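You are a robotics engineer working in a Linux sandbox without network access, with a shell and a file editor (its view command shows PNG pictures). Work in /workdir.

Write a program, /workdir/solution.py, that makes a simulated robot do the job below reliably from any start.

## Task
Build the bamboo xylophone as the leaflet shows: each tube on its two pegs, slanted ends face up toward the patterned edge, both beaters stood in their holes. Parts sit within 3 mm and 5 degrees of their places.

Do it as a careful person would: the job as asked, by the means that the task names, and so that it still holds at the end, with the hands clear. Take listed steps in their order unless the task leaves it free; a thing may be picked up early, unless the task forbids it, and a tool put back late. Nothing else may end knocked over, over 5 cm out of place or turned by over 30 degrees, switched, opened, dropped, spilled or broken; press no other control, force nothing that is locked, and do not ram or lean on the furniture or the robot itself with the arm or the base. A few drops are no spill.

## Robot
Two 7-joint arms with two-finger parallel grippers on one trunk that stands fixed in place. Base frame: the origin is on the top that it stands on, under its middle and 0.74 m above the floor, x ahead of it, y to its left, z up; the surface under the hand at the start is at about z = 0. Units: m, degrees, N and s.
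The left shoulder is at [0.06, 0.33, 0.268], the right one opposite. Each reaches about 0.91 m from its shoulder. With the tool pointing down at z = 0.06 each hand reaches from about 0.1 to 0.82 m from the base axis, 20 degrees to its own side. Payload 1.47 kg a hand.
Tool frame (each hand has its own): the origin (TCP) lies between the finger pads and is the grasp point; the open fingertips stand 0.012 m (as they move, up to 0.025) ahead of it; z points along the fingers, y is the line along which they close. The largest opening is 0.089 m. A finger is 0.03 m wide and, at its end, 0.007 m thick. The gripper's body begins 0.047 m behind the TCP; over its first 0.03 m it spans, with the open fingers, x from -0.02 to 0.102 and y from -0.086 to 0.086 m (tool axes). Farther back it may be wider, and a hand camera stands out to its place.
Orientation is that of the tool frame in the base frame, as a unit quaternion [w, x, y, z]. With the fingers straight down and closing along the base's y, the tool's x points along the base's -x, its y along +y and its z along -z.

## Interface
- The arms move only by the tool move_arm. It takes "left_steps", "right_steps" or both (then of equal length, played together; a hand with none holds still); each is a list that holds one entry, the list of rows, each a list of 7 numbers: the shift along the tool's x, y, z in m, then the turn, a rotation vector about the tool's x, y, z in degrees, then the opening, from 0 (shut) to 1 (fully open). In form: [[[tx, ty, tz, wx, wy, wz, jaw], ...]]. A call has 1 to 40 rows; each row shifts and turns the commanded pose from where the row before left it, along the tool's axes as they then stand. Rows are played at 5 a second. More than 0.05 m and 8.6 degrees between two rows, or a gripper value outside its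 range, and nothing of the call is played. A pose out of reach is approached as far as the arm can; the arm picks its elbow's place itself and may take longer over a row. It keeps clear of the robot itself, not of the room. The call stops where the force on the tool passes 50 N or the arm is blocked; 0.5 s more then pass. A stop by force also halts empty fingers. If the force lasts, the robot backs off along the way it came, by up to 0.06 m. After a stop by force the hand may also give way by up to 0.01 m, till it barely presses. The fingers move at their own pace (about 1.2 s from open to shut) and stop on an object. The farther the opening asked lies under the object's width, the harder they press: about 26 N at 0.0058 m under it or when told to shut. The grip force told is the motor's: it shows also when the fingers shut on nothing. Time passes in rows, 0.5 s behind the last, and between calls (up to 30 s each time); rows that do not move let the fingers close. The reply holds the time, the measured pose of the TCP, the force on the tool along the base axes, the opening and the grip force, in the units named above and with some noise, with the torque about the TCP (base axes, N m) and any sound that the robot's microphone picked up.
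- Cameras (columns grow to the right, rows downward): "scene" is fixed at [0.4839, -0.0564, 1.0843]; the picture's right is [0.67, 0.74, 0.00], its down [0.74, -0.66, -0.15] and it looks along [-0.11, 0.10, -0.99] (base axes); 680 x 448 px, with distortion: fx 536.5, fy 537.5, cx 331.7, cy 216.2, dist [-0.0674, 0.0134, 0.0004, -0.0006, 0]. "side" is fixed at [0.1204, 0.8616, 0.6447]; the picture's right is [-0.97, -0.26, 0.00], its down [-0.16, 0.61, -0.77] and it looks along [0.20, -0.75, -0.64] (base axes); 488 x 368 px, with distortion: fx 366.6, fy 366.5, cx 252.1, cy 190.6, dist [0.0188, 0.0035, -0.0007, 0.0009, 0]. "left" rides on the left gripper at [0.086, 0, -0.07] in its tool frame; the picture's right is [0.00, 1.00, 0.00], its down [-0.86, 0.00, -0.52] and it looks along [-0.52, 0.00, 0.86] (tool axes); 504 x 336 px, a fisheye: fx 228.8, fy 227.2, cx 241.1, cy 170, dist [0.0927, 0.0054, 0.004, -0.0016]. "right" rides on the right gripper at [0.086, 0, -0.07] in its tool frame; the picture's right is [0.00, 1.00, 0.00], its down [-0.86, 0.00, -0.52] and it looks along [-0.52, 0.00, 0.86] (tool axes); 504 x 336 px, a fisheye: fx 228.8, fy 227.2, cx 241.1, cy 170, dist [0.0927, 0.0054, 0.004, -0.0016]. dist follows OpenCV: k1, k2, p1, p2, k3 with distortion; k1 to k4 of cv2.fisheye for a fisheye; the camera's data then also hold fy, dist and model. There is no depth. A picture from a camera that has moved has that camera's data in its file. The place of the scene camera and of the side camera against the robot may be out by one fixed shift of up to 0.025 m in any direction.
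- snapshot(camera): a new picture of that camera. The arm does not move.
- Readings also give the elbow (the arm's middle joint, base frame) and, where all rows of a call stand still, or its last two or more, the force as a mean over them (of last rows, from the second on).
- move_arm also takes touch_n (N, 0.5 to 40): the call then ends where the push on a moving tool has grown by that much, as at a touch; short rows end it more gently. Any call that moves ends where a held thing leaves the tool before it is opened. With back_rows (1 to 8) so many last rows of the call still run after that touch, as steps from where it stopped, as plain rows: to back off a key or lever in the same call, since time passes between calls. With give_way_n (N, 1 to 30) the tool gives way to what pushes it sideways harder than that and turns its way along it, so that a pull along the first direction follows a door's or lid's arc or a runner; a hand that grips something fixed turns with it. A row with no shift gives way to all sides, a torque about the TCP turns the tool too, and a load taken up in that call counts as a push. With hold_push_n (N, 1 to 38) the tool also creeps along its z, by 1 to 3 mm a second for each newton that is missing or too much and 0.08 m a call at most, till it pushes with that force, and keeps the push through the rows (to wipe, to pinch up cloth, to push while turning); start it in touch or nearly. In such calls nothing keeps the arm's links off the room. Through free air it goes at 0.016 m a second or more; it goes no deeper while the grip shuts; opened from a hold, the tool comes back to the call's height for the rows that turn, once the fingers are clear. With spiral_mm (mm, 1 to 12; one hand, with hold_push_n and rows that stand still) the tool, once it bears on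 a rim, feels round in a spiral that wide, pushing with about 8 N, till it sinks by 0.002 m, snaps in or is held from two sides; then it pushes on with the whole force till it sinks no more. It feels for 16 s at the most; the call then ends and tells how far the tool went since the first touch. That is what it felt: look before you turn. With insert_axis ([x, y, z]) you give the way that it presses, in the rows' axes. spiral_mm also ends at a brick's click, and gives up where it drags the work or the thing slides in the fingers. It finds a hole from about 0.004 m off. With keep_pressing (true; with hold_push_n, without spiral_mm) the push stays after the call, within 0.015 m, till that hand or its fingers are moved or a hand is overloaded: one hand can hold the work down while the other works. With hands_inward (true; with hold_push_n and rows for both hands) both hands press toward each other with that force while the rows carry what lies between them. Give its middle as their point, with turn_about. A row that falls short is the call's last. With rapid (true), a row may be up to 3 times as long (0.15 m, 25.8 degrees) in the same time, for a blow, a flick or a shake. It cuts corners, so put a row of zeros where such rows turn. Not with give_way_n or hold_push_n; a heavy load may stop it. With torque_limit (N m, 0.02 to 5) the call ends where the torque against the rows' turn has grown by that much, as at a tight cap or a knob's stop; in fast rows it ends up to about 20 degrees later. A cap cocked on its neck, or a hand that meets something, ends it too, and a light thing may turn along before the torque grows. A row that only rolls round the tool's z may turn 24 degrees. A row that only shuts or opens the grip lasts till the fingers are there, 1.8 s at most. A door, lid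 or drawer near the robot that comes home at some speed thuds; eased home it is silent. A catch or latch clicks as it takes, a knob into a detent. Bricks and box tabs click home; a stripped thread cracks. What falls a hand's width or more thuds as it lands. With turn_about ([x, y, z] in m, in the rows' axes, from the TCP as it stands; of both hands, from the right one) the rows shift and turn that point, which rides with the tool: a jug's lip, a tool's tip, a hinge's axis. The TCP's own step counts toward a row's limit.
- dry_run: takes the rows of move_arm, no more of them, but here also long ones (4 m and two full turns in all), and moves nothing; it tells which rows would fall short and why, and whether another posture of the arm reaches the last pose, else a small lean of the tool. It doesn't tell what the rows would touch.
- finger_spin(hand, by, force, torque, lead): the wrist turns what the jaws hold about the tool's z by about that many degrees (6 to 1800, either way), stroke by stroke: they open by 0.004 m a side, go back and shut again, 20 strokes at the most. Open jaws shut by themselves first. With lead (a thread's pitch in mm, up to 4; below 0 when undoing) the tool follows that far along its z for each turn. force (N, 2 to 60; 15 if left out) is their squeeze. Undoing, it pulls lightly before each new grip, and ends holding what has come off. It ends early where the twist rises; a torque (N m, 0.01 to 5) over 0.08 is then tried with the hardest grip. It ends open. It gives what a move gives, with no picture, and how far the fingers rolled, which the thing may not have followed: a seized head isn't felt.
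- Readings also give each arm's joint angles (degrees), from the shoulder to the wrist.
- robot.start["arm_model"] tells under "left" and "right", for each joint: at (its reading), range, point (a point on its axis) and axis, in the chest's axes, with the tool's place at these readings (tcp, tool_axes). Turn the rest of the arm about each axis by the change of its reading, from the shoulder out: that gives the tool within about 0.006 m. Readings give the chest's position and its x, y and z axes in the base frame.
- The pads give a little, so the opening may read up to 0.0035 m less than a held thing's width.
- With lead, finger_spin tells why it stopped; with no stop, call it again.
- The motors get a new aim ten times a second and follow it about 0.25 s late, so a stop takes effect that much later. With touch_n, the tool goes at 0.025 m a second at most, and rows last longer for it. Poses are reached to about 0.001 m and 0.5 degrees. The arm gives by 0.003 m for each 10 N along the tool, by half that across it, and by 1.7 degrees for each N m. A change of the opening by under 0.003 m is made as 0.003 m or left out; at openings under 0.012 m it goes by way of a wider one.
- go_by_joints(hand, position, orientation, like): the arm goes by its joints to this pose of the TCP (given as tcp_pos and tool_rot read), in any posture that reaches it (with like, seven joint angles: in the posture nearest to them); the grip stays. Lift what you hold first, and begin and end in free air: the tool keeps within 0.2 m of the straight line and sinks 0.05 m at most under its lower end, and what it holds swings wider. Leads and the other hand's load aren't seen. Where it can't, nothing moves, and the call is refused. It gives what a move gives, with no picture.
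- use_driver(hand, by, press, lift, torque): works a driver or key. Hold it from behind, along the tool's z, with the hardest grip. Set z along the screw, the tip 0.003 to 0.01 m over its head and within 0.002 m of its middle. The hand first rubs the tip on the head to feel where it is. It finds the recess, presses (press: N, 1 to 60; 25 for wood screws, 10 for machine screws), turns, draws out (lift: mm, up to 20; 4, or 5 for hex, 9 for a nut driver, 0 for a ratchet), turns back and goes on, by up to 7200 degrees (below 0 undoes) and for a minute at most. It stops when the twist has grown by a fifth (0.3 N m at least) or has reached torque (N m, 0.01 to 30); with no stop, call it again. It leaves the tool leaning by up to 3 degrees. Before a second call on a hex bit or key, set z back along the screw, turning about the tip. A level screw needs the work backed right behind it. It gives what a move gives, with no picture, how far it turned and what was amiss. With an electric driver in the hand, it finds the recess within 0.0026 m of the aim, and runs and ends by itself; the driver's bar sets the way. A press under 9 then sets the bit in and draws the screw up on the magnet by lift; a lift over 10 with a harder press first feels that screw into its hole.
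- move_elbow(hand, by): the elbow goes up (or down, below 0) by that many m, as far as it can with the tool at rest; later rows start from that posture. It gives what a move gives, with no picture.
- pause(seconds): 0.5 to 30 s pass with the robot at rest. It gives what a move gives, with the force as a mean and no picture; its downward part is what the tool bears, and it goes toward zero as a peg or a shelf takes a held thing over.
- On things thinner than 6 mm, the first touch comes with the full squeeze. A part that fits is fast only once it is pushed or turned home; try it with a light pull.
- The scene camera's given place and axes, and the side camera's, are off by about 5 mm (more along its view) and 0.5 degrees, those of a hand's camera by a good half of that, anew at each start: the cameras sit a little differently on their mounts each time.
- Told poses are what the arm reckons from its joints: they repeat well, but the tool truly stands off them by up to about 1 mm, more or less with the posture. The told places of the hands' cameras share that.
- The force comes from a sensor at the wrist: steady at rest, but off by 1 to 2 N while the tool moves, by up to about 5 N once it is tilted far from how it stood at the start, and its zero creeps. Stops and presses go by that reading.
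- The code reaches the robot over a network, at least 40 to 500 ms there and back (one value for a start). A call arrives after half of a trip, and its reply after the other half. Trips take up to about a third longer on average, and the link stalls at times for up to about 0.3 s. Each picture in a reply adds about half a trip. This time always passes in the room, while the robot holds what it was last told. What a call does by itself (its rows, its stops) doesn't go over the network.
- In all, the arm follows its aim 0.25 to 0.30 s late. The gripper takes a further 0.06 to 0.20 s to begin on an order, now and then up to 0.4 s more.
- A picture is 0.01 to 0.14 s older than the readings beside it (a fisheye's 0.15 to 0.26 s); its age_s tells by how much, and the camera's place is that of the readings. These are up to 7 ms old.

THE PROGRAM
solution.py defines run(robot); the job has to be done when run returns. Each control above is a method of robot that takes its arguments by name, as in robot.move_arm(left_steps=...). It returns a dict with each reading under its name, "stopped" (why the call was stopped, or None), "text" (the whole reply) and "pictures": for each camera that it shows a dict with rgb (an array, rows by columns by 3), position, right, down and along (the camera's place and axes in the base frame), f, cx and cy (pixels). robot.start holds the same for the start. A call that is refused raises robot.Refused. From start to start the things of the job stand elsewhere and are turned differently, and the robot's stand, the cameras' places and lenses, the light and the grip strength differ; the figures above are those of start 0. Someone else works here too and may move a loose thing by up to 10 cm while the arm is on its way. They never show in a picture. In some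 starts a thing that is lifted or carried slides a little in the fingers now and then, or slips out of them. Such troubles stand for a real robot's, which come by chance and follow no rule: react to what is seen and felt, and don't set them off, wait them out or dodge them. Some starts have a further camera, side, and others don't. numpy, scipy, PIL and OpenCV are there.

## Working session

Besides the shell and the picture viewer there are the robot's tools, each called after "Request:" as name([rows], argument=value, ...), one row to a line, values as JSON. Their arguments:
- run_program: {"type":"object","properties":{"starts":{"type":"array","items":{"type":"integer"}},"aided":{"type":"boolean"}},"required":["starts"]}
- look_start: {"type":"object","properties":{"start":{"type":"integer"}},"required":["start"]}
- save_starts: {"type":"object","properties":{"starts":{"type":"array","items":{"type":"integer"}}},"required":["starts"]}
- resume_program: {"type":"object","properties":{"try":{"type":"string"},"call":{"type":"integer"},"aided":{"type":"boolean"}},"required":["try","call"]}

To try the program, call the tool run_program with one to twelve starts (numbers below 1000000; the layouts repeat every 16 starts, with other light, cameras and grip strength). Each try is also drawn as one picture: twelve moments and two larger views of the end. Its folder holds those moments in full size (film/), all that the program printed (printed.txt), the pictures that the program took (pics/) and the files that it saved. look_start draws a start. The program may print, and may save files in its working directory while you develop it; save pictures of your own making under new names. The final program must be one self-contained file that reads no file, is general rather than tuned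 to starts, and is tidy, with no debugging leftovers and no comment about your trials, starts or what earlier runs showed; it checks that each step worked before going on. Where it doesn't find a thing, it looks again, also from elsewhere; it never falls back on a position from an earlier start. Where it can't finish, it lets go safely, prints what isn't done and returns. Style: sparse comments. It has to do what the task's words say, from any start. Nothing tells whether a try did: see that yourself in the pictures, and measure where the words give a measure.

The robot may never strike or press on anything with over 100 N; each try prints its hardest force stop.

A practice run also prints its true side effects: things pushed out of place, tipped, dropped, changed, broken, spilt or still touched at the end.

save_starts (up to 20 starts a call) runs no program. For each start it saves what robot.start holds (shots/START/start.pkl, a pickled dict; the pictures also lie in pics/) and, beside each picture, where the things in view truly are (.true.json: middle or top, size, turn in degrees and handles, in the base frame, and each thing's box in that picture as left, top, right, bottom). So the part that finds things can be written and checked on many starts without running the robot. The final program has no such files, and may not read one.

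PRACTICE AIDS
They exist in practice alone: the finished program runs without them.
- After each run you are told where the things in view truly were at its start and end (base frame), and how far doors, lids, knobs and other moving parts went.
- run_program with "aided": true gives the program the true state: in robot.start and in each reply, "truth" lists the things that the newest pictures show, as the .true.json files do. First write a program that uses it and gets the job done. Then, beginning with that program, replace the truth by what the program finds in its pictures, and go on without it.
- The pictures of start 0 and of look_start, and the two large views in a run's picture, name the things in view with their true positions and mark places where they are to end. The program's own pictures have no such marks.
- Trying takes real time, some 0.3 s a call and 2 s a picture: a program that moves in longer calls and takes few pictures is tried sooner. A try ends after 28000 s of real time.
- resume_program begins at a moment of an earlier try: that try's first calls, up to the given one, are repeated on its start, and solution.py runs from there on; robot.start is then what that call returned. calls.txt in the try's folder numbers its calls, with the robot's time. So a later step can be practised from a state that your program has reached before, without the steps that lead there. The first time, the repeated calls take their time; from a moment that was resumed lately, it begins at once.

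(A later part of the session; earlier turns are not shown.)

```bash
cd /workdir && awk '/== beater 1/{f=1} f{print; n++} n>130{exit}' runs/043_start64/dev.txt | cut -c1-230
```

```text
== beater 1 654.2 610.6
   options 48 624
   plan True right [  -0.    -0.    18.2 -135.     0.  -180. ] 0.24 [  25.92  -18.65   -1.21  112.24    1.07   87.62 -114.  ] [ 29.19  30.94   0.49  85.81  -0.28  63.24 -66.41] height 0.26
   [pic 96 c453 t=664]   check beater 1 [ 0.   -0.   -0.    0.   -0.03  0.24] [0.67 0.89 0.  ] [-0.43  0.02  0.01]
   [pic 97 c456 t=667]   check beater 1 [ 0.    0.   -0.   -0.   -0.09  0.26] [0.67 0.89 0.  ] [-0.46  0.13  0.01]
   at pick [-0.24  0.75 -0.12 -0.06 -0.16  0.09] [0.1 0.3 0.1]
   gripped 0.0155 [0.  0.2 0. ] [-0.24  0.75 -0.12 -0.06 -0.16  0.09]
   [pic 98 c463 t=675]   held [-0.31  0.09 -0.   -0.32  2.24  0.38] [0.56 0.79 0.33] 0.0155
   [pic 99 c467 t=680]   held [ 0.03  0.01 -0.    0.12 -1.96 -0.16] [0.84 0.79 0.67] 0.0155
   base board 10 [-0.17  0.41 -0.12  0.07 -0.06 -0.04] [0.7  0.89 0.74]
   base board 0 [ 0.39  0.02 -0.01  0.09  0.05  0.05] [0.43 0.91 0.  ]
   align [ 2.06  2.92 29.45 -0.13 -1.21  1.6 ]
   [pic 100 c470 t=683]   held [-0.01  0.03 -0.   -0.02  0.13  0.03] [0.84 0.79 0.22] 0.0155
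   base board 10 [-0.09 -0.15  0.19 -0.13  0.01 -0.  ] [0.71 0.89 0.74]
   base board 0 [ 0.34  0.06 -0.19  0.12  0.04  0.06] [0.43 0.9  0.  ]
   align [-0.42  0.24 19.75 -0.06  0.13 -0.06]
   down 0.0 0.0 [0.59 0.14 0.15] [-0.1  0.2  0.6] stopped in row 15 (right hand): the force on the tool changed by as much as was 
   felt 4.273051103361518 4.0
   [pic 101 c474 t=689]   held [-0.03  0.04 -0.    0.   -0.25 -0.01] [0.   0.79 0.  ] 0.0155
   is at [-0.28  0.82 -0.1  -0.07 -0.04  0.12]
   [pic 102 c477 t=692]   held [ 0.02 -0.01 -0.   -0.   -0.32 -0.  ] [0.   0.79 0.  ] 0.0155
   base board 10 [ 0.02  0.13  0.11  0.02 -0.01  0.04] [0.68 0.68 0.74]
   base board 0 [ 0.37  0.28 -0.45  0.23  0.09  0.03] [0.42 0.69 0.  ]
   align [-3.09  0.74  2.44 -0.01  1.37  0.53]
   corner [ 1.34 -1.48  0.  ] [ 0.78  0.5  -0.  ] [-1.9  0.  -0.3]
   [pic 103 c482 t=698]   base board 11 [-0.13  0.03 -0.53 -0.02  0.03 -0.02] [0.74 0.86 0.76]
   base board 0 [ 0.43 -0.04  0.16  0.06  0.02  0.03] [0.44 0.78 0.  ]
   check beater 1 [-0.   -0.    0.   -0.   -0.06  0.07] [0.67 0.89 0.  ] [-0.03  0.15 -0.  ]
== beater 2 697.5 610.6
   options 72 362
   plan True right [ -0.    0.   18.2 135.    0.  180. ] 0.03 [ 26.54 -27.22   0.25 119.22   1.63  89.03 -22.  ] [ 30.9   35.78   3.82  78.22  -2.4   66.08 -16.11] height 0.26
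   [pic 104 c490 t=707]   check beater 2 [-0.   -0.   -0.    0.    1.03  0.24] [0.67 0.89 0.  ] [-0.31 -1.82 -0.04]
   [pic 105 c493 t=710]   check beater 2 [ 0.   -0.   -0.   -0.   -0.2   0.04] [0.67 0.89 0.  ] [-0.1   0.34  0.01]
   at pick [-0.09  0.48 -0.59  0.19 -0.12  0.09] [0.  0.2 0.1]
   gripped 0.0155 [0.4 0.2 0.2] [-0.09  0.48 -0.59  0.19 -0.12  0.09]
   [pic 106 c500 t=718]   held [-0.55 -0.05 -0.   -0.2   2.14  0.24] [0.55 0.79 0.33] 0.0155
   [pic 107 c504 t=724]   held [-0.04  0.12 -0.   -0.14 -2.08  0.1 ] [0.84 0.71 0.67] 0.0155
   base board 11 [-0.01 -0.45  0.68 -0.04  0.04  0.01] [0.78 0.88 0.8 ]
   base board 0 [ 0.18  0.4  -0.44  0.22 -0.01  0.03] [0.5  0.84 0.  ]
   align [ 3.04 -2.22 29.55 -0.5  -1.09 -1.32]
   [pic 108 c507 t=727]   held [ 0.05  0.   -0.   -0.01 -0.07  0.01] [0.85 0.79 0.44] 0.0155
   base board 11 [ 0.03 -0.22  0.3  -0.1  -0.01 -0.05] [0.77 0.84 0.81]
   base board 0 [ 0.51  0.12 -0.4  -0.   -0.01  0.03] [0.43 0.8  0.  ]
   align [ 0.9   0.1  20.04 -0.04 -0.21 -0.02]
   down 0.0 0.0 [0.3  0.19 0.24] [0.2 0.6 0.7] stopped in row 15 (right hand): the force on the tool changed by as much as was 
   felt 4.590718775743665 4.0
   [pic 109 c511 t=733]   held [-0.02 -0.06 -0.   -0.   -0.45 -0.  ] [0.   0.79 0.  ] 0.0155
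   is at [ 1.33 -0.79 -0.33 -0.06 -0.52 -0.34]
   [pic 110 c514 t=736]   held [ 0.03  0.03 -0.   -0.01 -0.31  0.01] [0.   0.79 0.  ] 0.0155
   base board 11 [ 0.29  0.39  0.09 -0.06  0.01 -0.01] [0.74 0.5  0.83]
   base board 0 [ 0.   -0.06 -0.43 -0.05 -0.01  0.05] [0.5 0.  0. ]
   align [-1.39  1.86  2.28  0.04  0.34  0.64]
   corner [ 1.22 -1.07  0.  ] [ 0.29  0.2  -0.  ] [-0.5  0.4 -0.1]
   [pic 111 c519 t=741]   base board 12 [-0.23 -0.28  0.15  0.13 -0.03 -0.01] [0.78 0.89 0.8 ]
   base board 0 [ 7.8  -0.74  0.01 -0.14  0.01  0.01] [0.8 0.  0. ]
   check beater 2 [-0.    0.    0.    0.   -0.22 -0.16] [0.67 0.89 0.  ] [ 0.24  0.42 -0.  ]
   [pic 112 c525 t=749]   [pic 113 c528 t=752]   [pic 114 c531 t=755]   [pic 115 c534 t=758]   [pic 116 c539 t=769]   [pic 117 c542 t=772]   [pic 118 c545 t=776]   [pic 119 c548 t=779]   base board 12 [-1.21  0.39 -0.08 -0.06  0.0
   base board 0 [ 1.    0.4  -0.13  0.04 -0.03  0.01] [0.8  0.33 0.  ]
   base stand 0 [ 0.77 -0.47  0.1   0.09  0.02  0.01] [0.97 0.   0.  ]
   check pink tube [ 0.26 -1.72 -0.03 -0.35 -0.   -3.84] [0.93 0.33 0.78] [ 1.68  0.45 -0.03]
   check purple tube [ 0.16 -1.47 -0.1  -0.21 -0.12 -4.61] [0.91 0.64 0.79] [ 1.45  0.32 -0.1 ]
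   check blue tube [ 0.79 -1.43 -0.38 -0.04 -0.07 -3.48] [0.91 0.72 0.82] [ 1.33  0.94 -0.38]
   check teal tube [-0.14 -0.14 -0.15 -0.04 -0.05 -0.82] [0.98 0.   0.87] [ 0.16 -0.13 -0.15]
   check green tube [ 0.29 -1.39 -0.27 -0.2   0.04 -0.67] [0.93 0.68 0.9 ] [ 1.35  0.44 -0.27]
   check yellow tube [ 0.31 -0.9  -0.31  0.01  0.06  0.48] [0.95 0.78 0.85] [ 0.86  0.41 -0.31]
   check orange tube [ 0.51 -0.84 -0.21 -0.08  0.1  -0.27] [0.95 0.91 0.8 ] [ 0.78  0.59 -0.21]
   check red tube [ 0.44 -0.86 -0.02 -0.01  0.09  0.51] [0.98 0.92 0.8 ] [ 0.8   0.53 -0.02]
   check beater 1 [-0.    0.   -0.    0.02 -0.69 -2.47] [0.27 0.4  0.  ] [ 4.14 -1.78 -0.1 ]
   check beater 2 [ 0.    0.    0.    0.   -0.18 -1.12] [0.48 0.58 0.  ] [ 1.92  0.53 -0.02]
   candidate beater 1 0.55 [ 764.27 -280.37   29.14    2.1   -33.53  -73.75]
   [pic 120 c553 t=796]   [pic 121 c556 t=798]   [pic 122 c562 t=806]   [pic 123 c565 t=809]   located beater 1 0.77 [ 672.68 -257.64    1.34  124.48   26.06   66.75] tilt 69 [0.69 0.48 0.  ]
== beater 1 808.6 789.9
   options 0 0
   options 0 0
   options 0 0
the beater 1 cannot be taken to its seat from where it lies; looking again
   [pic 124 c570 t=819]   [pic 125 c573 t=822]   [pic 126 c576 t=825]   [pic 127 c579 t=828]   [pic 128 c583 t=838]   [pic 129 c586 t=841]   [pic 130 c589 t=844]   [pic 131 c592 t=848]   base board 11 [-0.92 -0.49  0.   -0.06  0.0
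   base board 0 [ 1.1   0.06 -0.08 -0.11 -0.01  0.  ] [0.72 0.29 0.  ]
   base stand 0 [ 0.19  0.11 -0.15 -0.08  0.01 -0.  ] [0.98 0.   0.  ]
   check pink tube [ 0.28 -1.47 -0.26 -0.18 -0.15 -4.23] [0.84 0.4  0.7 ] [ 1.43  0.43 -0.26]
   check purple tube [-0.07 -1.53 -0.75  0.08 -0.09 -1.3 ] [0.84 0.71 0.69] [ 1.53  0.09 -0.75]
   check blue tube [ 0.47 -1.36 -0.62  0.24  0.02 -0.13] [0.87 0.73 0.8 ] [ 1.3   0.61 -0.62]
   check teal tube [-0.55 -0.12 -0.26  0.24 -0.01 -0.96] [0.88 0.63 0.8 ] [ 0.18 -0.53 -0.26]
   check green tube [-0.33 -1.4  -0.41  0.13  0.16  0.41] [0.91 0.86 0.82] [ 1.43 -0.18 -0.41]
   check yellow tube [-0.3  -0.92 -0.52  0.03  0.03  0.03] [0.91 0.9  0.85] [ 0.95 -0.2  -0.52]
   check orange tube [-0.12 -1.02  0.07  0.21  0.33 -0.04] [0.94 0.94 0.74] [ 1.03 -0.01  0.07]
   check red tube [ 0.01 -1.12  0.12  0.05  0.02 -1.03] [0.93 0.91 0.79] [1.11 0.12 0.12]
   check beater 2 [-0.    0.    0.    0.   -0.24 -0.58] [0.56 0.64 0.  ] [ 0.97  0.53 -0.01]
   candidate beater 1 0.61 [ 611.84 -329.38  130.1   -42.12  -35.98  -77.12]
   [pic 132 c597 t=862]   [pic 133 c600 t=864]   [pic 134 c606 t=871]   [pic 135 c609 t=874]   located beater 1 0.61 [ 685.14 -245.76    4.17 -164.86  -63.77   27.65] tilt 67 [0.73 0.44 0.5 ]
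== beater 1 873.7 856.8
   options 0 0
   options 0 0
   options 0 0
the beater 1 cannot be taken to its seat from where it lies; looking again
   [pic 136 c614 t=884]   [pic 137 c617 t=887]   [pic 138 c620 t=890]   [pic 139 c624 t=899]   [pic 140 c627 t=903]   [pic 141 c630 t=906]   base board 11 [-0.75 -0.4   0.54  0.07 -0.03 -0.01] [0.78 0.45 0.59]
   base board 0 [ 1.85  0.07 -0.66 -0.01  0.05 -0.  ] [0.54 0.16 0.  ]
   base stand 0 [ 0.12  0.36  0.1   0.19 -0.03 -0.01] [0.98 0.   0.  ]
   check pink tube [ 0.12  0.28  0.03 -0.6  -0.1  -3.31] [0.83 0.23 0.77] [-0.29  0.09  0.03]
   check purple tube [-0.07  0.15 -0.1  -0.12 -0.12 -2.88] [0.8  0.11 0.7 ] [-0.15 -0.08 -0.1 ]
   check blue tube [ 0.72  0.01  0.23  0.   -0.09 -1.46] [0.79 0.79 0.78] [-0.09  0.72  0.23]
   check teal tube [-0.56  1.2   0.44 -0.02 -0.27 -3.19] [0.78 0.42 0.81] [-1.14 -0.68  0.44]
   check green tube [ 0.1  -0.26  0.66 -0.16 -0.06 -2.19] [0.9  0.   0.82] [0.25 0.13 0.66]
   check yellow tube [ 0.34  0.04  1.44 -0.01  0.05 -1.1 ] [0.91 0.46 0.87] [-0.08  0.34  1.44]
   check orange tube [ 0.37 -0.08  0.84  0.03 -0.02 -0.48] [0.92 0.76 0.83] [0.04 0.37 0.84]
   check red tube [ 0.13 -0.25  0.71  0.04 -0.08 -1.46] [0.93 0.57 0.67] [0.24 0.16 0.71]
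   check beater 2 [ 0.    0.   -0.    0.    0.23  0.45] [0.52 0.57 0.  ] [-0.74 -0.48 -0.  ]
   candidate beater 1 0.68 [ 679.56 -601.98   93.92 -103.86   -6.45  106.99]
   [pic 142 c635 t=920]   [pic 143 c638 t=923]   [pic 144 c644 t=931]   [pic 145 c647 t=934]   located beater 1 0.6 [ 664.74 -491.19  202.37   -8.91  -19.52 -151.72] tilt 146 [0.05 0.26 0.11]
   candidate beater 1 0.64 [ 752.37 -405.25   75.68 -145.17   32.47   98.26]
   [pic 146 c653 t=943]   [pic 147 c656 t=946]   [pic 148 c662 t=953]   [pic 149 c665 t=955]   located beater 1 0.6 [ 679.61 -184.74   -0.1    24.22  -17.8    76.66] tilt 77 [0.1  0.57 0.  ]
   candidate beater 1 0.62 [ 605.53 -456.92   60.4   -20.91  -15.08   54.15]
   [pic 150 c671 t=966]   [pic 151 c674 t=969]   [pic 152 c680 t=976]   [pic 153 c683 t=979]   located beater 1 0.6 [ 848.67 -335.07  109.    -87.51   15.34   93.61] tilt 93 [0.27 0.22 0.  ]
== beater 1 978.8 914.2
the beater 1 was not found; looking again
   [pic 154 c688 t=987]   [pic 155 c691 t=990]   [pic 156 c694 t=993]   [pic 157 c697 t=996]   [pic 158 c701 t=1006]   [pic 159 c704 t=1010]   [pic 160 c707 t=1014]   [pic 161 c710 t=1017]   base board 11 [-0.49  0.17 -0.46  0.06 
   base board 0 [ 0.95  0.26 -0.12  0.05  0.    0.02] [0.76 0.23 0.  ]
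   base stand 0 [-0.11 -0.28 -0.08 -0.05  0.02  0.01] [0.97 0.   0.  ]
   check pink tube [ 0.2  -1.91 -0.46 -0.41 -0.   -5.52] [0.94 0.3  0.8 ] [ 1.88  0.4  -0.46]
   check purple tube [-0.   -1.65 -0.44 -0.29 -0.17 -3.2 ] [0.91 0.54 0.8 ] [ 1.64  0.18 -0.44]
   check blue tube [ 0.66 -1.52 -0.63  0.02 -0.15 -1.37] [0.93 0.7  0.83] [ 1.44  0.82 -0.63]
   check teal tube [-0.43 -0.12 -0.28  0.02 -0.11 -1.94] [0.97 0.38 0.89] [ 0.16 -0.41 -0.28]
   check green tube [ 0.06 -1.43 -0.49 -0.09 -0.12 -2.1 ] [0.93 0.84 0.86] [ 1.41  0.21 -0.49]
   check yellow tube [ 0.2  -0.87 -0.35 -0.03 -0.1   0.41] [0.95 0.91 0.82] [ 0.85  0.29 -0.35]
   check orange tube [ 0.24 -0.85 -0.22 -0.07 -0.02  0.59] [0.95 0.88 0.82] [ 0.82  0.33 -0.22]
   check red tube [ 0.31 -0.87 -0.14 -0.01 -0.1   0.52] [0.97 0.91 0.81] [ 0.83  0.4  -0.14]
   check beater 2 [ 0.    0.   -0.    0.   -0.21 -0.94] [0.44 0.56 0.  ] [ 1.6   0.54 -0.01]
   candidate beater 1 0.6 [ 752.62 -203.94  184.68  -34.89  -37.36  120.2 ]
   [pic 162 c715 t=1030]   [pic 163 c718 t=1033]   [pic 164 c724 t=1040]   [pic 165 c727 t=1042]   located beater 1 0.6 [ 850.22 -167.13   82.25   81.57   68.18 -111.63] tilt 98 [0.15 0.47 0.  ]
   candidate beater 1 0.6 [ 639.52 -293.68  225.87 -177.82   41.7  -151.87]
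   [pic 166 c733 t=1053]   [pic 167 c736 t=1056]   [pic 168 c742 t=1062]   [pic 169 c745 t=1065]   located beater 1 0.57 [ 737.84 -281.68   45.69    3.63  -12.48   10.56] tilt 16 [0.3  0.16 0.2 ]
```

```bash
cd /workdir && awk '/== purple tube/{f=1} f{print; n++} n>40{exit}' runs/043_start64/dev.txt | cut -c1-330; grep -l "other arm" runs/0[34]*/dev.txt
```

```text
== purple tube 279.0 103.0
   options 28 20
   plan True left [  6.55  -0.    22.32  -0.    15.   180.  ] 2.46 [64.23 15.62  6.41 75.74 13.15 86.82 97.  ] [ 43.68  21.8  -13.51 108.07  25.16  45.02 110.71] height 0.19
   off [-19.71 -17.35 -86.71   0.07   0.06   0.9 ] stopped in row 9 (left hand): the arm was blocked (arm near the other arm); the commanded pose is now the measured one
the left arm stopped: stopped in row 9 (left hand): the arm was blocked (arm near the other arm); the commanded pose is now the measured one; looking again
   off [-1.21 -0.57 -4.64  0.09 -0.05 -0.69] None
   [pic 41 c190 t=307]   [pic 42 c193 t=310]   [pic 43 c196 t=313]   [pic 44 c201 t=324]   [pic 45 c204 t=327]   [pic 46 c207 t=330]   base board 3 [-0.58  0.38  0.11 -0.06 -0.03 -0.02] [0.84 0.53 0.76]
   base board 0 [ 0.33 -0.31 -0.2   0.08 -0.01  0.02] [0.93 0.82 0.  ]
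   base stand 2 [ 0.46  0.13  0.12 -0.97  0.08 -0.11] [0.41 0.96 0.05]
   base stand 0 [-1.15 -0.58 -0.48  0.72 -0.07  0.12] [0.97 0.   0.  ]
   check pink tube [-0.3  -0.59  0.61 -0.33 -0.1  -1.03] [0.98 0.34 0.82] [ 0.62 -0.23  0.61]
   check purple tube [0.27 0.91 0.29 0.04 0.02 0.4 ] [0.91 0.75 0.94] [-0.18  0.94  0.29]
   check blue tube [-0.22  0.32  0.56  0.15  0.09  1.14] [0.92 0.6  0.85] [ 0.28 -0.28  0.56]
   check teal tube [-0.24  0.19  1.22  0.11  0.57 -0.02] [0.94 0.84 0.72] [ 0.07 -0.3   1.22]
   check green tube [ 0.47 -0.11 -0.38 -0.08 -0.03  0.14] [0.93 0.77 0.81] [-0.19  0.45 -0.38]
   check yellow tube [-0.14 -0.61  0.46  0.07  0.06 -0.53] [0.96 0.66 0.64] [0.49 0.39 0.46]
   check orange tube [-0.12  0.61  0.49  0.11  0.16  0.65] [0.93 0.76 0.8 ] [ 0.04 -0.62  0.49]
   check red tube [ 0.13  0.24  0.67 -0.   -0.02  0.14] [0.94 0.55 0.74] [-0.12 -0.25  0.67]
   check beater 1 [ 0.    0.    0.   -0.01  0.93 -1.65] [0.8  0.92 0.  ] [ 3.   -1.44 -0.05]
   check beater 2 [ 0.    0.    0.   -0.01  1.   -1.54] [0.86 0.95 0.  ] [ 2.81 -1.58 -0.05]
== purple tube 316.7 329.6
   options 14 10
   plan True left [  6.55  -0.    22.32  -0.    15.   180.  ] 2.15 [64.33 15.6   6.26 75.76 13.21 86.81 97.  ] [ 43.96  21.67 -13.68 108.38  25.09  44.52 110.74] height 0.19
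   dry run: left hand would fall short: row 2, 3, 4 (row 2: the arm would meet the other arm; short by 0.045 m and 0.0 degrees; another posture of the arm reaches the last pose)
   plan True left [  0.   -0.   19.3  -0.    0.  180. ] 2.89 [ 78.09  18.79  -2.43  69.41   0.79  91.81 103.  ] [ 53.84  29.23 -22.17  96.35  13.22  57.58 123.14] height 0.24
   dry run: left hand would fall short: row 2, 3, 4 (row 2: the arm would meet the other arm; short by 0.165 m and 0.0 degrees; no clear posture reaches the last pose from here; it does with the tool turned by [-13.0, -7.0, 0.0] degrees about the base axes)
   plan True left [ 12.65   0.    23.41 180.   -30.   180.  ] 3.79 [ 59.15  14.23   4.43  81.05  29.03  85.11 -92.  ] [ 40.04  18.51 -12.53 115.7   49.1   39.27 -92.05] height 0.19
   dry run: left hand would fall short: row 2, 3, 4 (row 2: the arm would meet the other arm; short by 0.102 m and 0.0 degrees; another posture of the arm reaches the last pose)
   plan True right [  6.55  -0.    22.32  -0.    15.   180.  ] 4.71 [  9.46 -36.41   1.76 123.91  -3.3  106.87 -17.  ] [ 28.08  33.22  14.49  87.34 -20.9   71.1  -46.55] height 0.19
   [pic 47 c221 t=358]   check purple tube [-1.   -0.16 -1.17  0.14 -0.57  0.3 ] [0.9  0.91 0.93] [-0.81 -0.6  -1.17]
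   [pic 48 c224 t=362]   check purple tube [0.05 0.37 0.28 0.09 0.11 0.7 ] [0.88 0.91 0.85] [-0.12  0.35  0.28]
   at pick [ 0.64 -0.27 -0.17 -0.22 -0.03 -0.14] [0.7 0.4 0.6]
   gripped 0.0181 [0.7 0.5 0.5] [ 0.33 -0.37  0.22 -0.22 -0.03 -0.14]
   [pic 49 c231 t=369]   held [-0.71  0.19  0.71  0.06 -0.15  0.63] [0.9  0.91 0.93] 0.0181
   [pic 50 c235 t=377]   held [-0.3  -0.03  0.2   0.03  0.1  -0.25] [0.9  0.91 0.93] 0.0181
   base board 3 [-0.34 -0.04  0.28 -0.13  0.15 -0.1 ] [0.73 0.69 0.77]
   align [ 0.59 -0.14 35.36  0.06 -0.17  0.27]
   [pic 51 c238 t=380]   held [-0.13 -0.02  0.09 -0.    0.07 -0.17] [0.9  0.91 0.93] 0.0181
   base board 3 [ 0.28 -0.09  0.13 -0.04 -0.03  0.01] [0.75 0.76 0.76]
   align [ 0.9  -0.6  26.56  0.07 -0.13  0.  ]
   down 0.0 0.0 [0.46 1.26 0.98] [ 0.3 -0.1  0.7] stopped in row 19 (right hand): the force on the tool changed by as much as was 
runs/034_start0/dev.txt
runs/034_start3/dev.txt
runs/034_start4/dev.txt
runs/035_start28/dev.txt
runs/035_start30/dev.txt
runs/035_start32/dev.txt
runs/035_start36/dev.txt
runs/035_start38/dev.txt
runs/037_start34/dev.txt
runs/037_start38/dev.txt
runs/038_start31/dev.txt
runs/038_start32/dev.txt
runs/038_start34/dev.txt
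runs/038_start38/dev.txt
runs/039_start39/dev.txt
runs/039_start40/dev.txt
runs/039_start41/dev.txt
runs/039_start42/dev.txt
runs/039_start44/dev.txt
runs/039_start50/dev.txt
runs/040_start40/dev.txt
runs/040_start42/dev.txt
runs/040_start52/dev.txt
runs/040_start53/dev.txt
runs/040_start54/dev.txt
runs/040_start56/dev.txt
runs/040_start57/dev.txt
runs/040_start58/dev.txt
runs/040_start60/dev.txt
runs/043_start62/dev.txt
runs/043_start63/dev.txt
runs/043_start64/dev.txt
runs/043_start65/dev.txt
runs/043_start68/dev.txt
runs/043_start72/dev.txt
runs/043_start74/dev.txt
runs/043_start90/dev.txt
```

```bash
cd /workdir && awk '/== blue tube/{f=1} /== teal tube/{exit} f{print}' runs/043_start65/dev.txt | grep -v "base board\|check .* tube.*\] \[.*\] \[.*XX" | cut -c1-230 | head -120
```

```text
== blue tube 257.7 348.5
   options 60 48
   plan True right [ -0.    0.   19.3 180.    0.  180. ] 0.57 [72.6  18.77 -0.4  69.43  0.08 91.79 78.  ] [ 71.78  12.24 -16.97 117.94   6.38  52.07 128.83] height 0.14
   [pic 48 c219 t=367]   check blue tube [ 0.37  0.65 -0.3   0.09 -0.16  2.53] [0.92 0.91 0.64] [-0.44 -0.61 -0.3 ]
   [pic 49 c222 t=371]   check blue tube [-1.87 -2.   -0.03 -0.23 -0.03 -9.76] [0.01 0.11 0.  ] [ 2.06  1.8  -0.03]
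the blue tube is not where it was; looking again
   base stand 2 [ 0.8   0.51  0.31 -0.74  0.04 -0.08] [0.4  0.82 0.  ]
   base stand 0 [-0.89 -0.66 -0.21  0.8  -0.04  0.08] [0.94 0.   0.  ]
   check pink tube [-0.78 -0.94  0.56 -0.05 -0.08 -5.33] [0.88 0.35 0.72] [ 1.09 -0.56  0.56]
   check purple tube [-0.43 -0.8   0.75 -0.45 -0.07 -3.7 ] [0.95 0.35 0.76] [ 0.87 -0.25  0.75]
   check teal tube [-2.27  0.71  2.55  0.15  1.27 -1.79] [0.94 0.   0.27] [ 2.26 -0.74  2.55]
   check green tube [ 0.23  0.68  0.01 -0.02 -0.01 -0.95] [0.95 0.18 0.88] [-0.27  0.66  0.01]
   check yellow tube [-0.37 -0.25  0.44 -0.11  0.02 -1.92] [0.97 0.11 0.76] [0.34 0.28 0.44]
   check orange tube [-1.26  0.15  0.74  0.25  0.45 -4.69] [0.95 0.03 0.35] [ 1.22 -0.35  0.74]
   check red tube [-0.74 -0.03  0.7   0.32  0.14 -1.98] [0.95 0.19 0.61] [ 0.74 -0.04  0.7 ]
   check beater 1 [ 0.    0.    0.   -0.01  0.67 -1.53] [0.86 0.83 0.  ] [ 2.66 -1.24 -0.04]
   check beater 2 [ 0.    0.    0.   -0.01  0.77 -1.54] [0.86 0.85 0.  ] [ 2.67 -1.42 -0.05]
   candidate blue tube 0.91 [ 275.6   361.85  136.71  109.12  -61.23 -112.93]
   [pic 56 c249 t=422]   [pic 57 c252 t=425]   [pic 58 c258 t=433]   [pic 59 c261 t=436]   located blue tube 0.92 [ 204.22  303.02    8.29  177.68   10.01 -177.36] tilt 170 [0.89 0.28 0.73]
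== blue tube 394.6 435.7
   options 0 0
   options 0 0
   options 117 587
   plan False right [ -6.55   0.    22.32 180.    15.   180.  ] 4.4 [72.32 19.98  3.36 67.64  3.74 93.45 78.  ] [58.09 53.89  6.1  62.8   8.87 70.72 58.5 ] height 0.07
   dry run: right hand would fall short: row 2, 3, 4 (row 2: the arm would meet the other arm; short by 0.096 m and 0.0 degrees; another posture of the arm reaches the last pose)
   plan False right [-12.65   0.    23.41 180.    30.   180.  ] 4.65 [62.77 24.59  7.7  62.41 16.02 99.1  74.  ] [ 61.77  43.    18.19  88.01 -53.15  55.17 -71.91] height 0.07
   dry run: right hand would fall short: row 2 (row 2: the arm would meet the other arm; short by 0.006 m and 0.0 degrees; another posture of the arm reaches the last pose)
   plan False right [-41.55   0.    22.32 180.    15.   180.  ] 5.09 [69.76 20.29  2.87 67.14  3.83 93.9  75.  ] [ 54.94  43.38  25.49  87.02 -39.82  55.07 -82.52] height 0.09
   [pic 60 c274 t=464]   check blue tube [ -2.84  -0.34   0.22 178.16   1.33  -3.39] [0.62 0.46 0.7 ] [2.77 0.23 0.71]
== blue tube 464.1 449.3
   options 0 0
   options 0 0
   options 154 594
   plan False right [  6.55  -0.    22.32  -0.    15.   180.  ] 3.69 [71.69 20.11  3.03 67.52  5.18 93.63 79.  ] [58.36 53.87  5.65 62.72  9.23 70.84 58.36] height 0.07
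   dry run: right hand would fall short: row 2, 3, 4 (row 2: the arm would meet the other arm; short by 0.085 m and 0.0 degrees; another posture of the arm reaches the last pose)
   plan False right [ 12.65  -0.    23.41  -0.    30.   180.  ] 4.16 [61.74 24.29  7.86 63.22 17.37 98.64 75.  ] [ 61.79  42.99  18.15  88.01 -53.13  55.15 -71.92] height 0.07
   [pic 61 c283 t=479]   check blue tube [ 0.11 -0.11 -0.15 -0.2   0.35 -0.02] [0.59 0.46 0.61] [ 0.12 -0.12 -0.13]
   [pic 62 c286 t=483]   check blue tube [-0.23  0.07  0.8   0.2   2.96  1.3 ] [0.53 0.46 0.5 ] [-0.33  0.1   0.76]
   at pick [-0.01 -0.24 -0.08  0.   -0.21  0.13] [ 0.7 -0.1 -0.3]
   gripped 0.018 [ 0.6 -0.3 -0.2] [-0.01 -0.24 -0.08  0.   -0.21  0.13]
   [pic 63 c293 t=492]   held [ 3.66 -0.23 -1.32 -0.04 -1.75  0.76] [0.59 0.74 0.48] 0.018
   dry run: right hand would fall short: row 6, 7, 8, 9, 10, 11 (row 6: the arm would meet the other arm; short by 0.007 m and 12.0 degrees; no clear posture reaches the last pose from here; it does with the tool turned by [0.0, 1
   dry run: right hand would fall short: row 11, 12 (row 11: the arm would meet the other arm; short by 0.137 m and 6.0 degrees; no clear posture reaches the last pose from here; it does with the tool turned by [0.0, 15.0, 0.0] de
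   dry run: right hand would fall short: row 6, 7, 8, 9, 10, 11 (row 6: the arm would meet the other arm; short by 0.007 m and 12.0 degrees; no clear posture reaches the last pose from here; it does with the tool turned by [0.0, 1
   dry run: right hand would fall short: row 9, 10, 11, 12, 13 (row 9: the arm would meet the other arm; short by 0.031 m and 22.0 degrees; no clear posture reaches the last pose from here; it does with the tool turned by [0.0, 15
there is no way to carry the blue tube; looking again
   [pic 64 c299 t=495]   held [ 0.79 -0.   -0.31  0.   -0.04  0.2 ] [0.59 0.74 0.52] 0.018
   [pic 65 c303 t=499]   held [ 0.47  0.07 -0.19  0.11 -0.03 -0.33] [0.59 0.74 0.52] 0.018
   laid [ 1.95 -0.92  2.01 -0.16 -0.32  0.2 ] [1.3 0.  2. ]
   [pic 66 c308 t=508]   check blue tube [ 1.6  -0.54  0.37  0.18  0.81 -0.79] [0.63 0.46 0.33] [ 1.52 -0.65  0.51]
   base stand 2 [-0.35 -0.19  0.22  0.    0.03  0.02] [0.53 0.91 0.  ]
   base stand 0 [ 0.02  0.09 -0.27 -0.03 -0.03 -0.02] [0.99 0.   0.  ]
   check pink tube [-1.29 -0.84 -0.55 -0.13 -0.1  -3.64] [0.89 0.34 0.73] [ 1.09 -1.09 -0.56]
   check purple tube [-0.8  -0.91  0.05 -0.48  0.11 -2.54] [0.95 0.47 0.77] [ 1.06 -0.59  0.05]
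   check blue tube [-0.29  0.26  1.24 -0.34  0.69  0.25] [0.93 0.21 0.55] [-0.36  0.28  1.22]
   check teal tube [ 2.34  0.04 -1.38 -0.37 -0.47  0.16] [0.94 0.22 0.83] [-2.31 -0.01 -1.43]
   check green tube [-0.17 -0.27  0.43 -0.05 -0.1   1.94] [0.94 0.14 0.84] [ 0.04 -0.31  0.43]
   check yellow tube [ 0.18  0.68  0.1   0.21 -0.    1.98] [0.97 0.29 0.85] [-0.12 -0.69  0.1 ]
   check orange tube [ 0.96  0.08 -0.1  -0.45 -0.1   1.05] [0.98 0.26 0.75] [-0.96  0.07 -0.11]
   check red tube [ 0.44  0.24  0.13 -0.35 -0.03 -0.88] [0.97 0.24 0.8 ] [-0.46 -0.2   0.12]
   check beater 1 [0.   0.   0.   0.   0.06 0.11] [0.86 0.88 0.  ] [-0.19 -0.1   0.  ]
   check beater 2 [ 0.   -0.    0.    0.    0.01  0.15] [0.86 0.91 0.  ] [-0.27 -0.01  0.01]
== blue tube 533.1 550.4
   options 0 0
   options 0 0
   options 183 634
   plan False right [  6.55  -0.    22.32  -0.    15.   180.  ] 3.13 [69.33 21.36  2.82 65.96 10.15 95.36 77.  ] [59.64 53.95  3.47 62.48 11.01 71.11 57.59] height 0.07
   dry run: right hand would fall short: row 2, 3, 4 (row 2: the arm would meet the other arm; short by 0.043 m and 0.0 degrees; another posture of the arm reaches the last pose)
   plan False left [ 12.65  -0.    23.41  -0.    30.   180.  ] 3.74 [  8.43 -26.24  -0.57 117.37   1.53 115.28   4.  ] [-14.73  -0.09 -21.89 146.91 -20.35  59.68 -22.14] height 0.07
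   [pic 75 c347 t=582]   check blue tube [  -1.68    0.06   -0.44 -179.72   -3.8   179.73] [0.86 0.91 0.82] [-1.64  0.18 -0.54]
== blue tube 571.9 581.7
   options 14 14
   plan True right [ -6.55   0.    22.32 180.    15.   180.  ] 2.93 [66.4  22.47  4.79 64.79 12.98 96.68 76.  ] [ 63.34   4.59 -11.07 130.36  20.63  36.82 114.4 ] height 0.14
   dry run: right hand would fall short: row 2, 3, 4 (row 2: the arm would meet the other arm; short by 0.032 m and 0.0 degrees; another posture of the arm reaches the last pose)
   plan True left [-12.65   0.    23.41 180.    30.   180.  ] 3.26 [  8.05 -23.2   -0.54 115.55   1.8  117.85   4.  ] [ 31.25  11.65  21.22 118.06 -16.77  79.42 -17.23] height 0.14
   [pic 76 c358 t=605]   check blue tube [ 0.37  0.01 -0.23  0.07 -0.04 -0.41] [0.86 0.91 0.83] [-0.37  0.02 -0.23]
   [pic 77 c361 t=609]   check blue tube [ 0.51  0.06  0.2  -0.07  0.22  0.13] [0.78 0.86 0.9 ] [-0.52 -0.02  0.21]
   at pick [ 0.25 -0.01 -0.75  0.13 -0.18  0.02] [0.2 0.1 0. ]
   gripped 0.018 [0.  0.1 0. ] [ 0.25 -0.01 -0.75  0.13 -0.07  0.02]
   [pic 78 c368 t=618]   held [-0.36 -0.01  0.31 -0.04  0.45 -0.8 ] [0.67 0.53 0.83] 0.018
   [pic 79 c372 t=624]   held [-0.18 -0.08  0.28  0.02 -0.3   1.16] [0.44 0.63 0.9 ] 0.018
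   align [ 0.46  0.58 36.29  0.13 -0.4   1.18]
   [pic 80 c375 t=626]   held [-0.14  0.04  0.06 -0.06  0.04 -0.38] [0.44 0.63 0.9 ] 0.018
   align [ 0.32  0.28 26.94  0.15  0.14 -0.37]
   down 0.0 0.0 [ 0.13  0.09 -0.03] [0.1 0.4 0.5] stopped in row 21 (left hand): the force on the tool changed by as much as was a
   [pic 81 c379 t=634]   held [-0.28 -0.01  0.15 -0.01  0.12 -0.4 ] [0.61 0.47 0.9 ] 0.018
   is at [-0.37 -0.    0.09  0.22  0.25 -0.2 ]
   check blue tube [-0.28 -0.51  0.13 -0.09  0.09 -0.04] [0.77 0.5  0.87] [ 0.55 -0.16  0.13]
```

```bash
cd /workdir && cat pv.py; python3 pv.py 043_start65 1 3 56 57 58 59 60 75
```

```text
# pv.py run scale cols pic[:names[:from]] ...
from dv import *
import sys
L=runlog(sys.argv[1]); s=float(sys.argv[2]); ims=[]
for a in sys.argv[4:]:
    a=a.split(':'); k=int(a[0]); v=lv(L,k); P=L[min(int(a[2]) if len(a)>2 else k+1,len(L)-1)]['parts']
    names=[n for n in P if len(a)>1 and any(x and x in n for x in a[1].split(','))]
    im=draw(v,[(SH[n],P[n]) for n in names if P[n] is not None],s=s,crop=False); cv2.putText(im,str(k),(5,20),0,0.7,(0,255,255),2); ims.append(im)
sheet(ims,'o',cols=int(sys.argv[3]))
```

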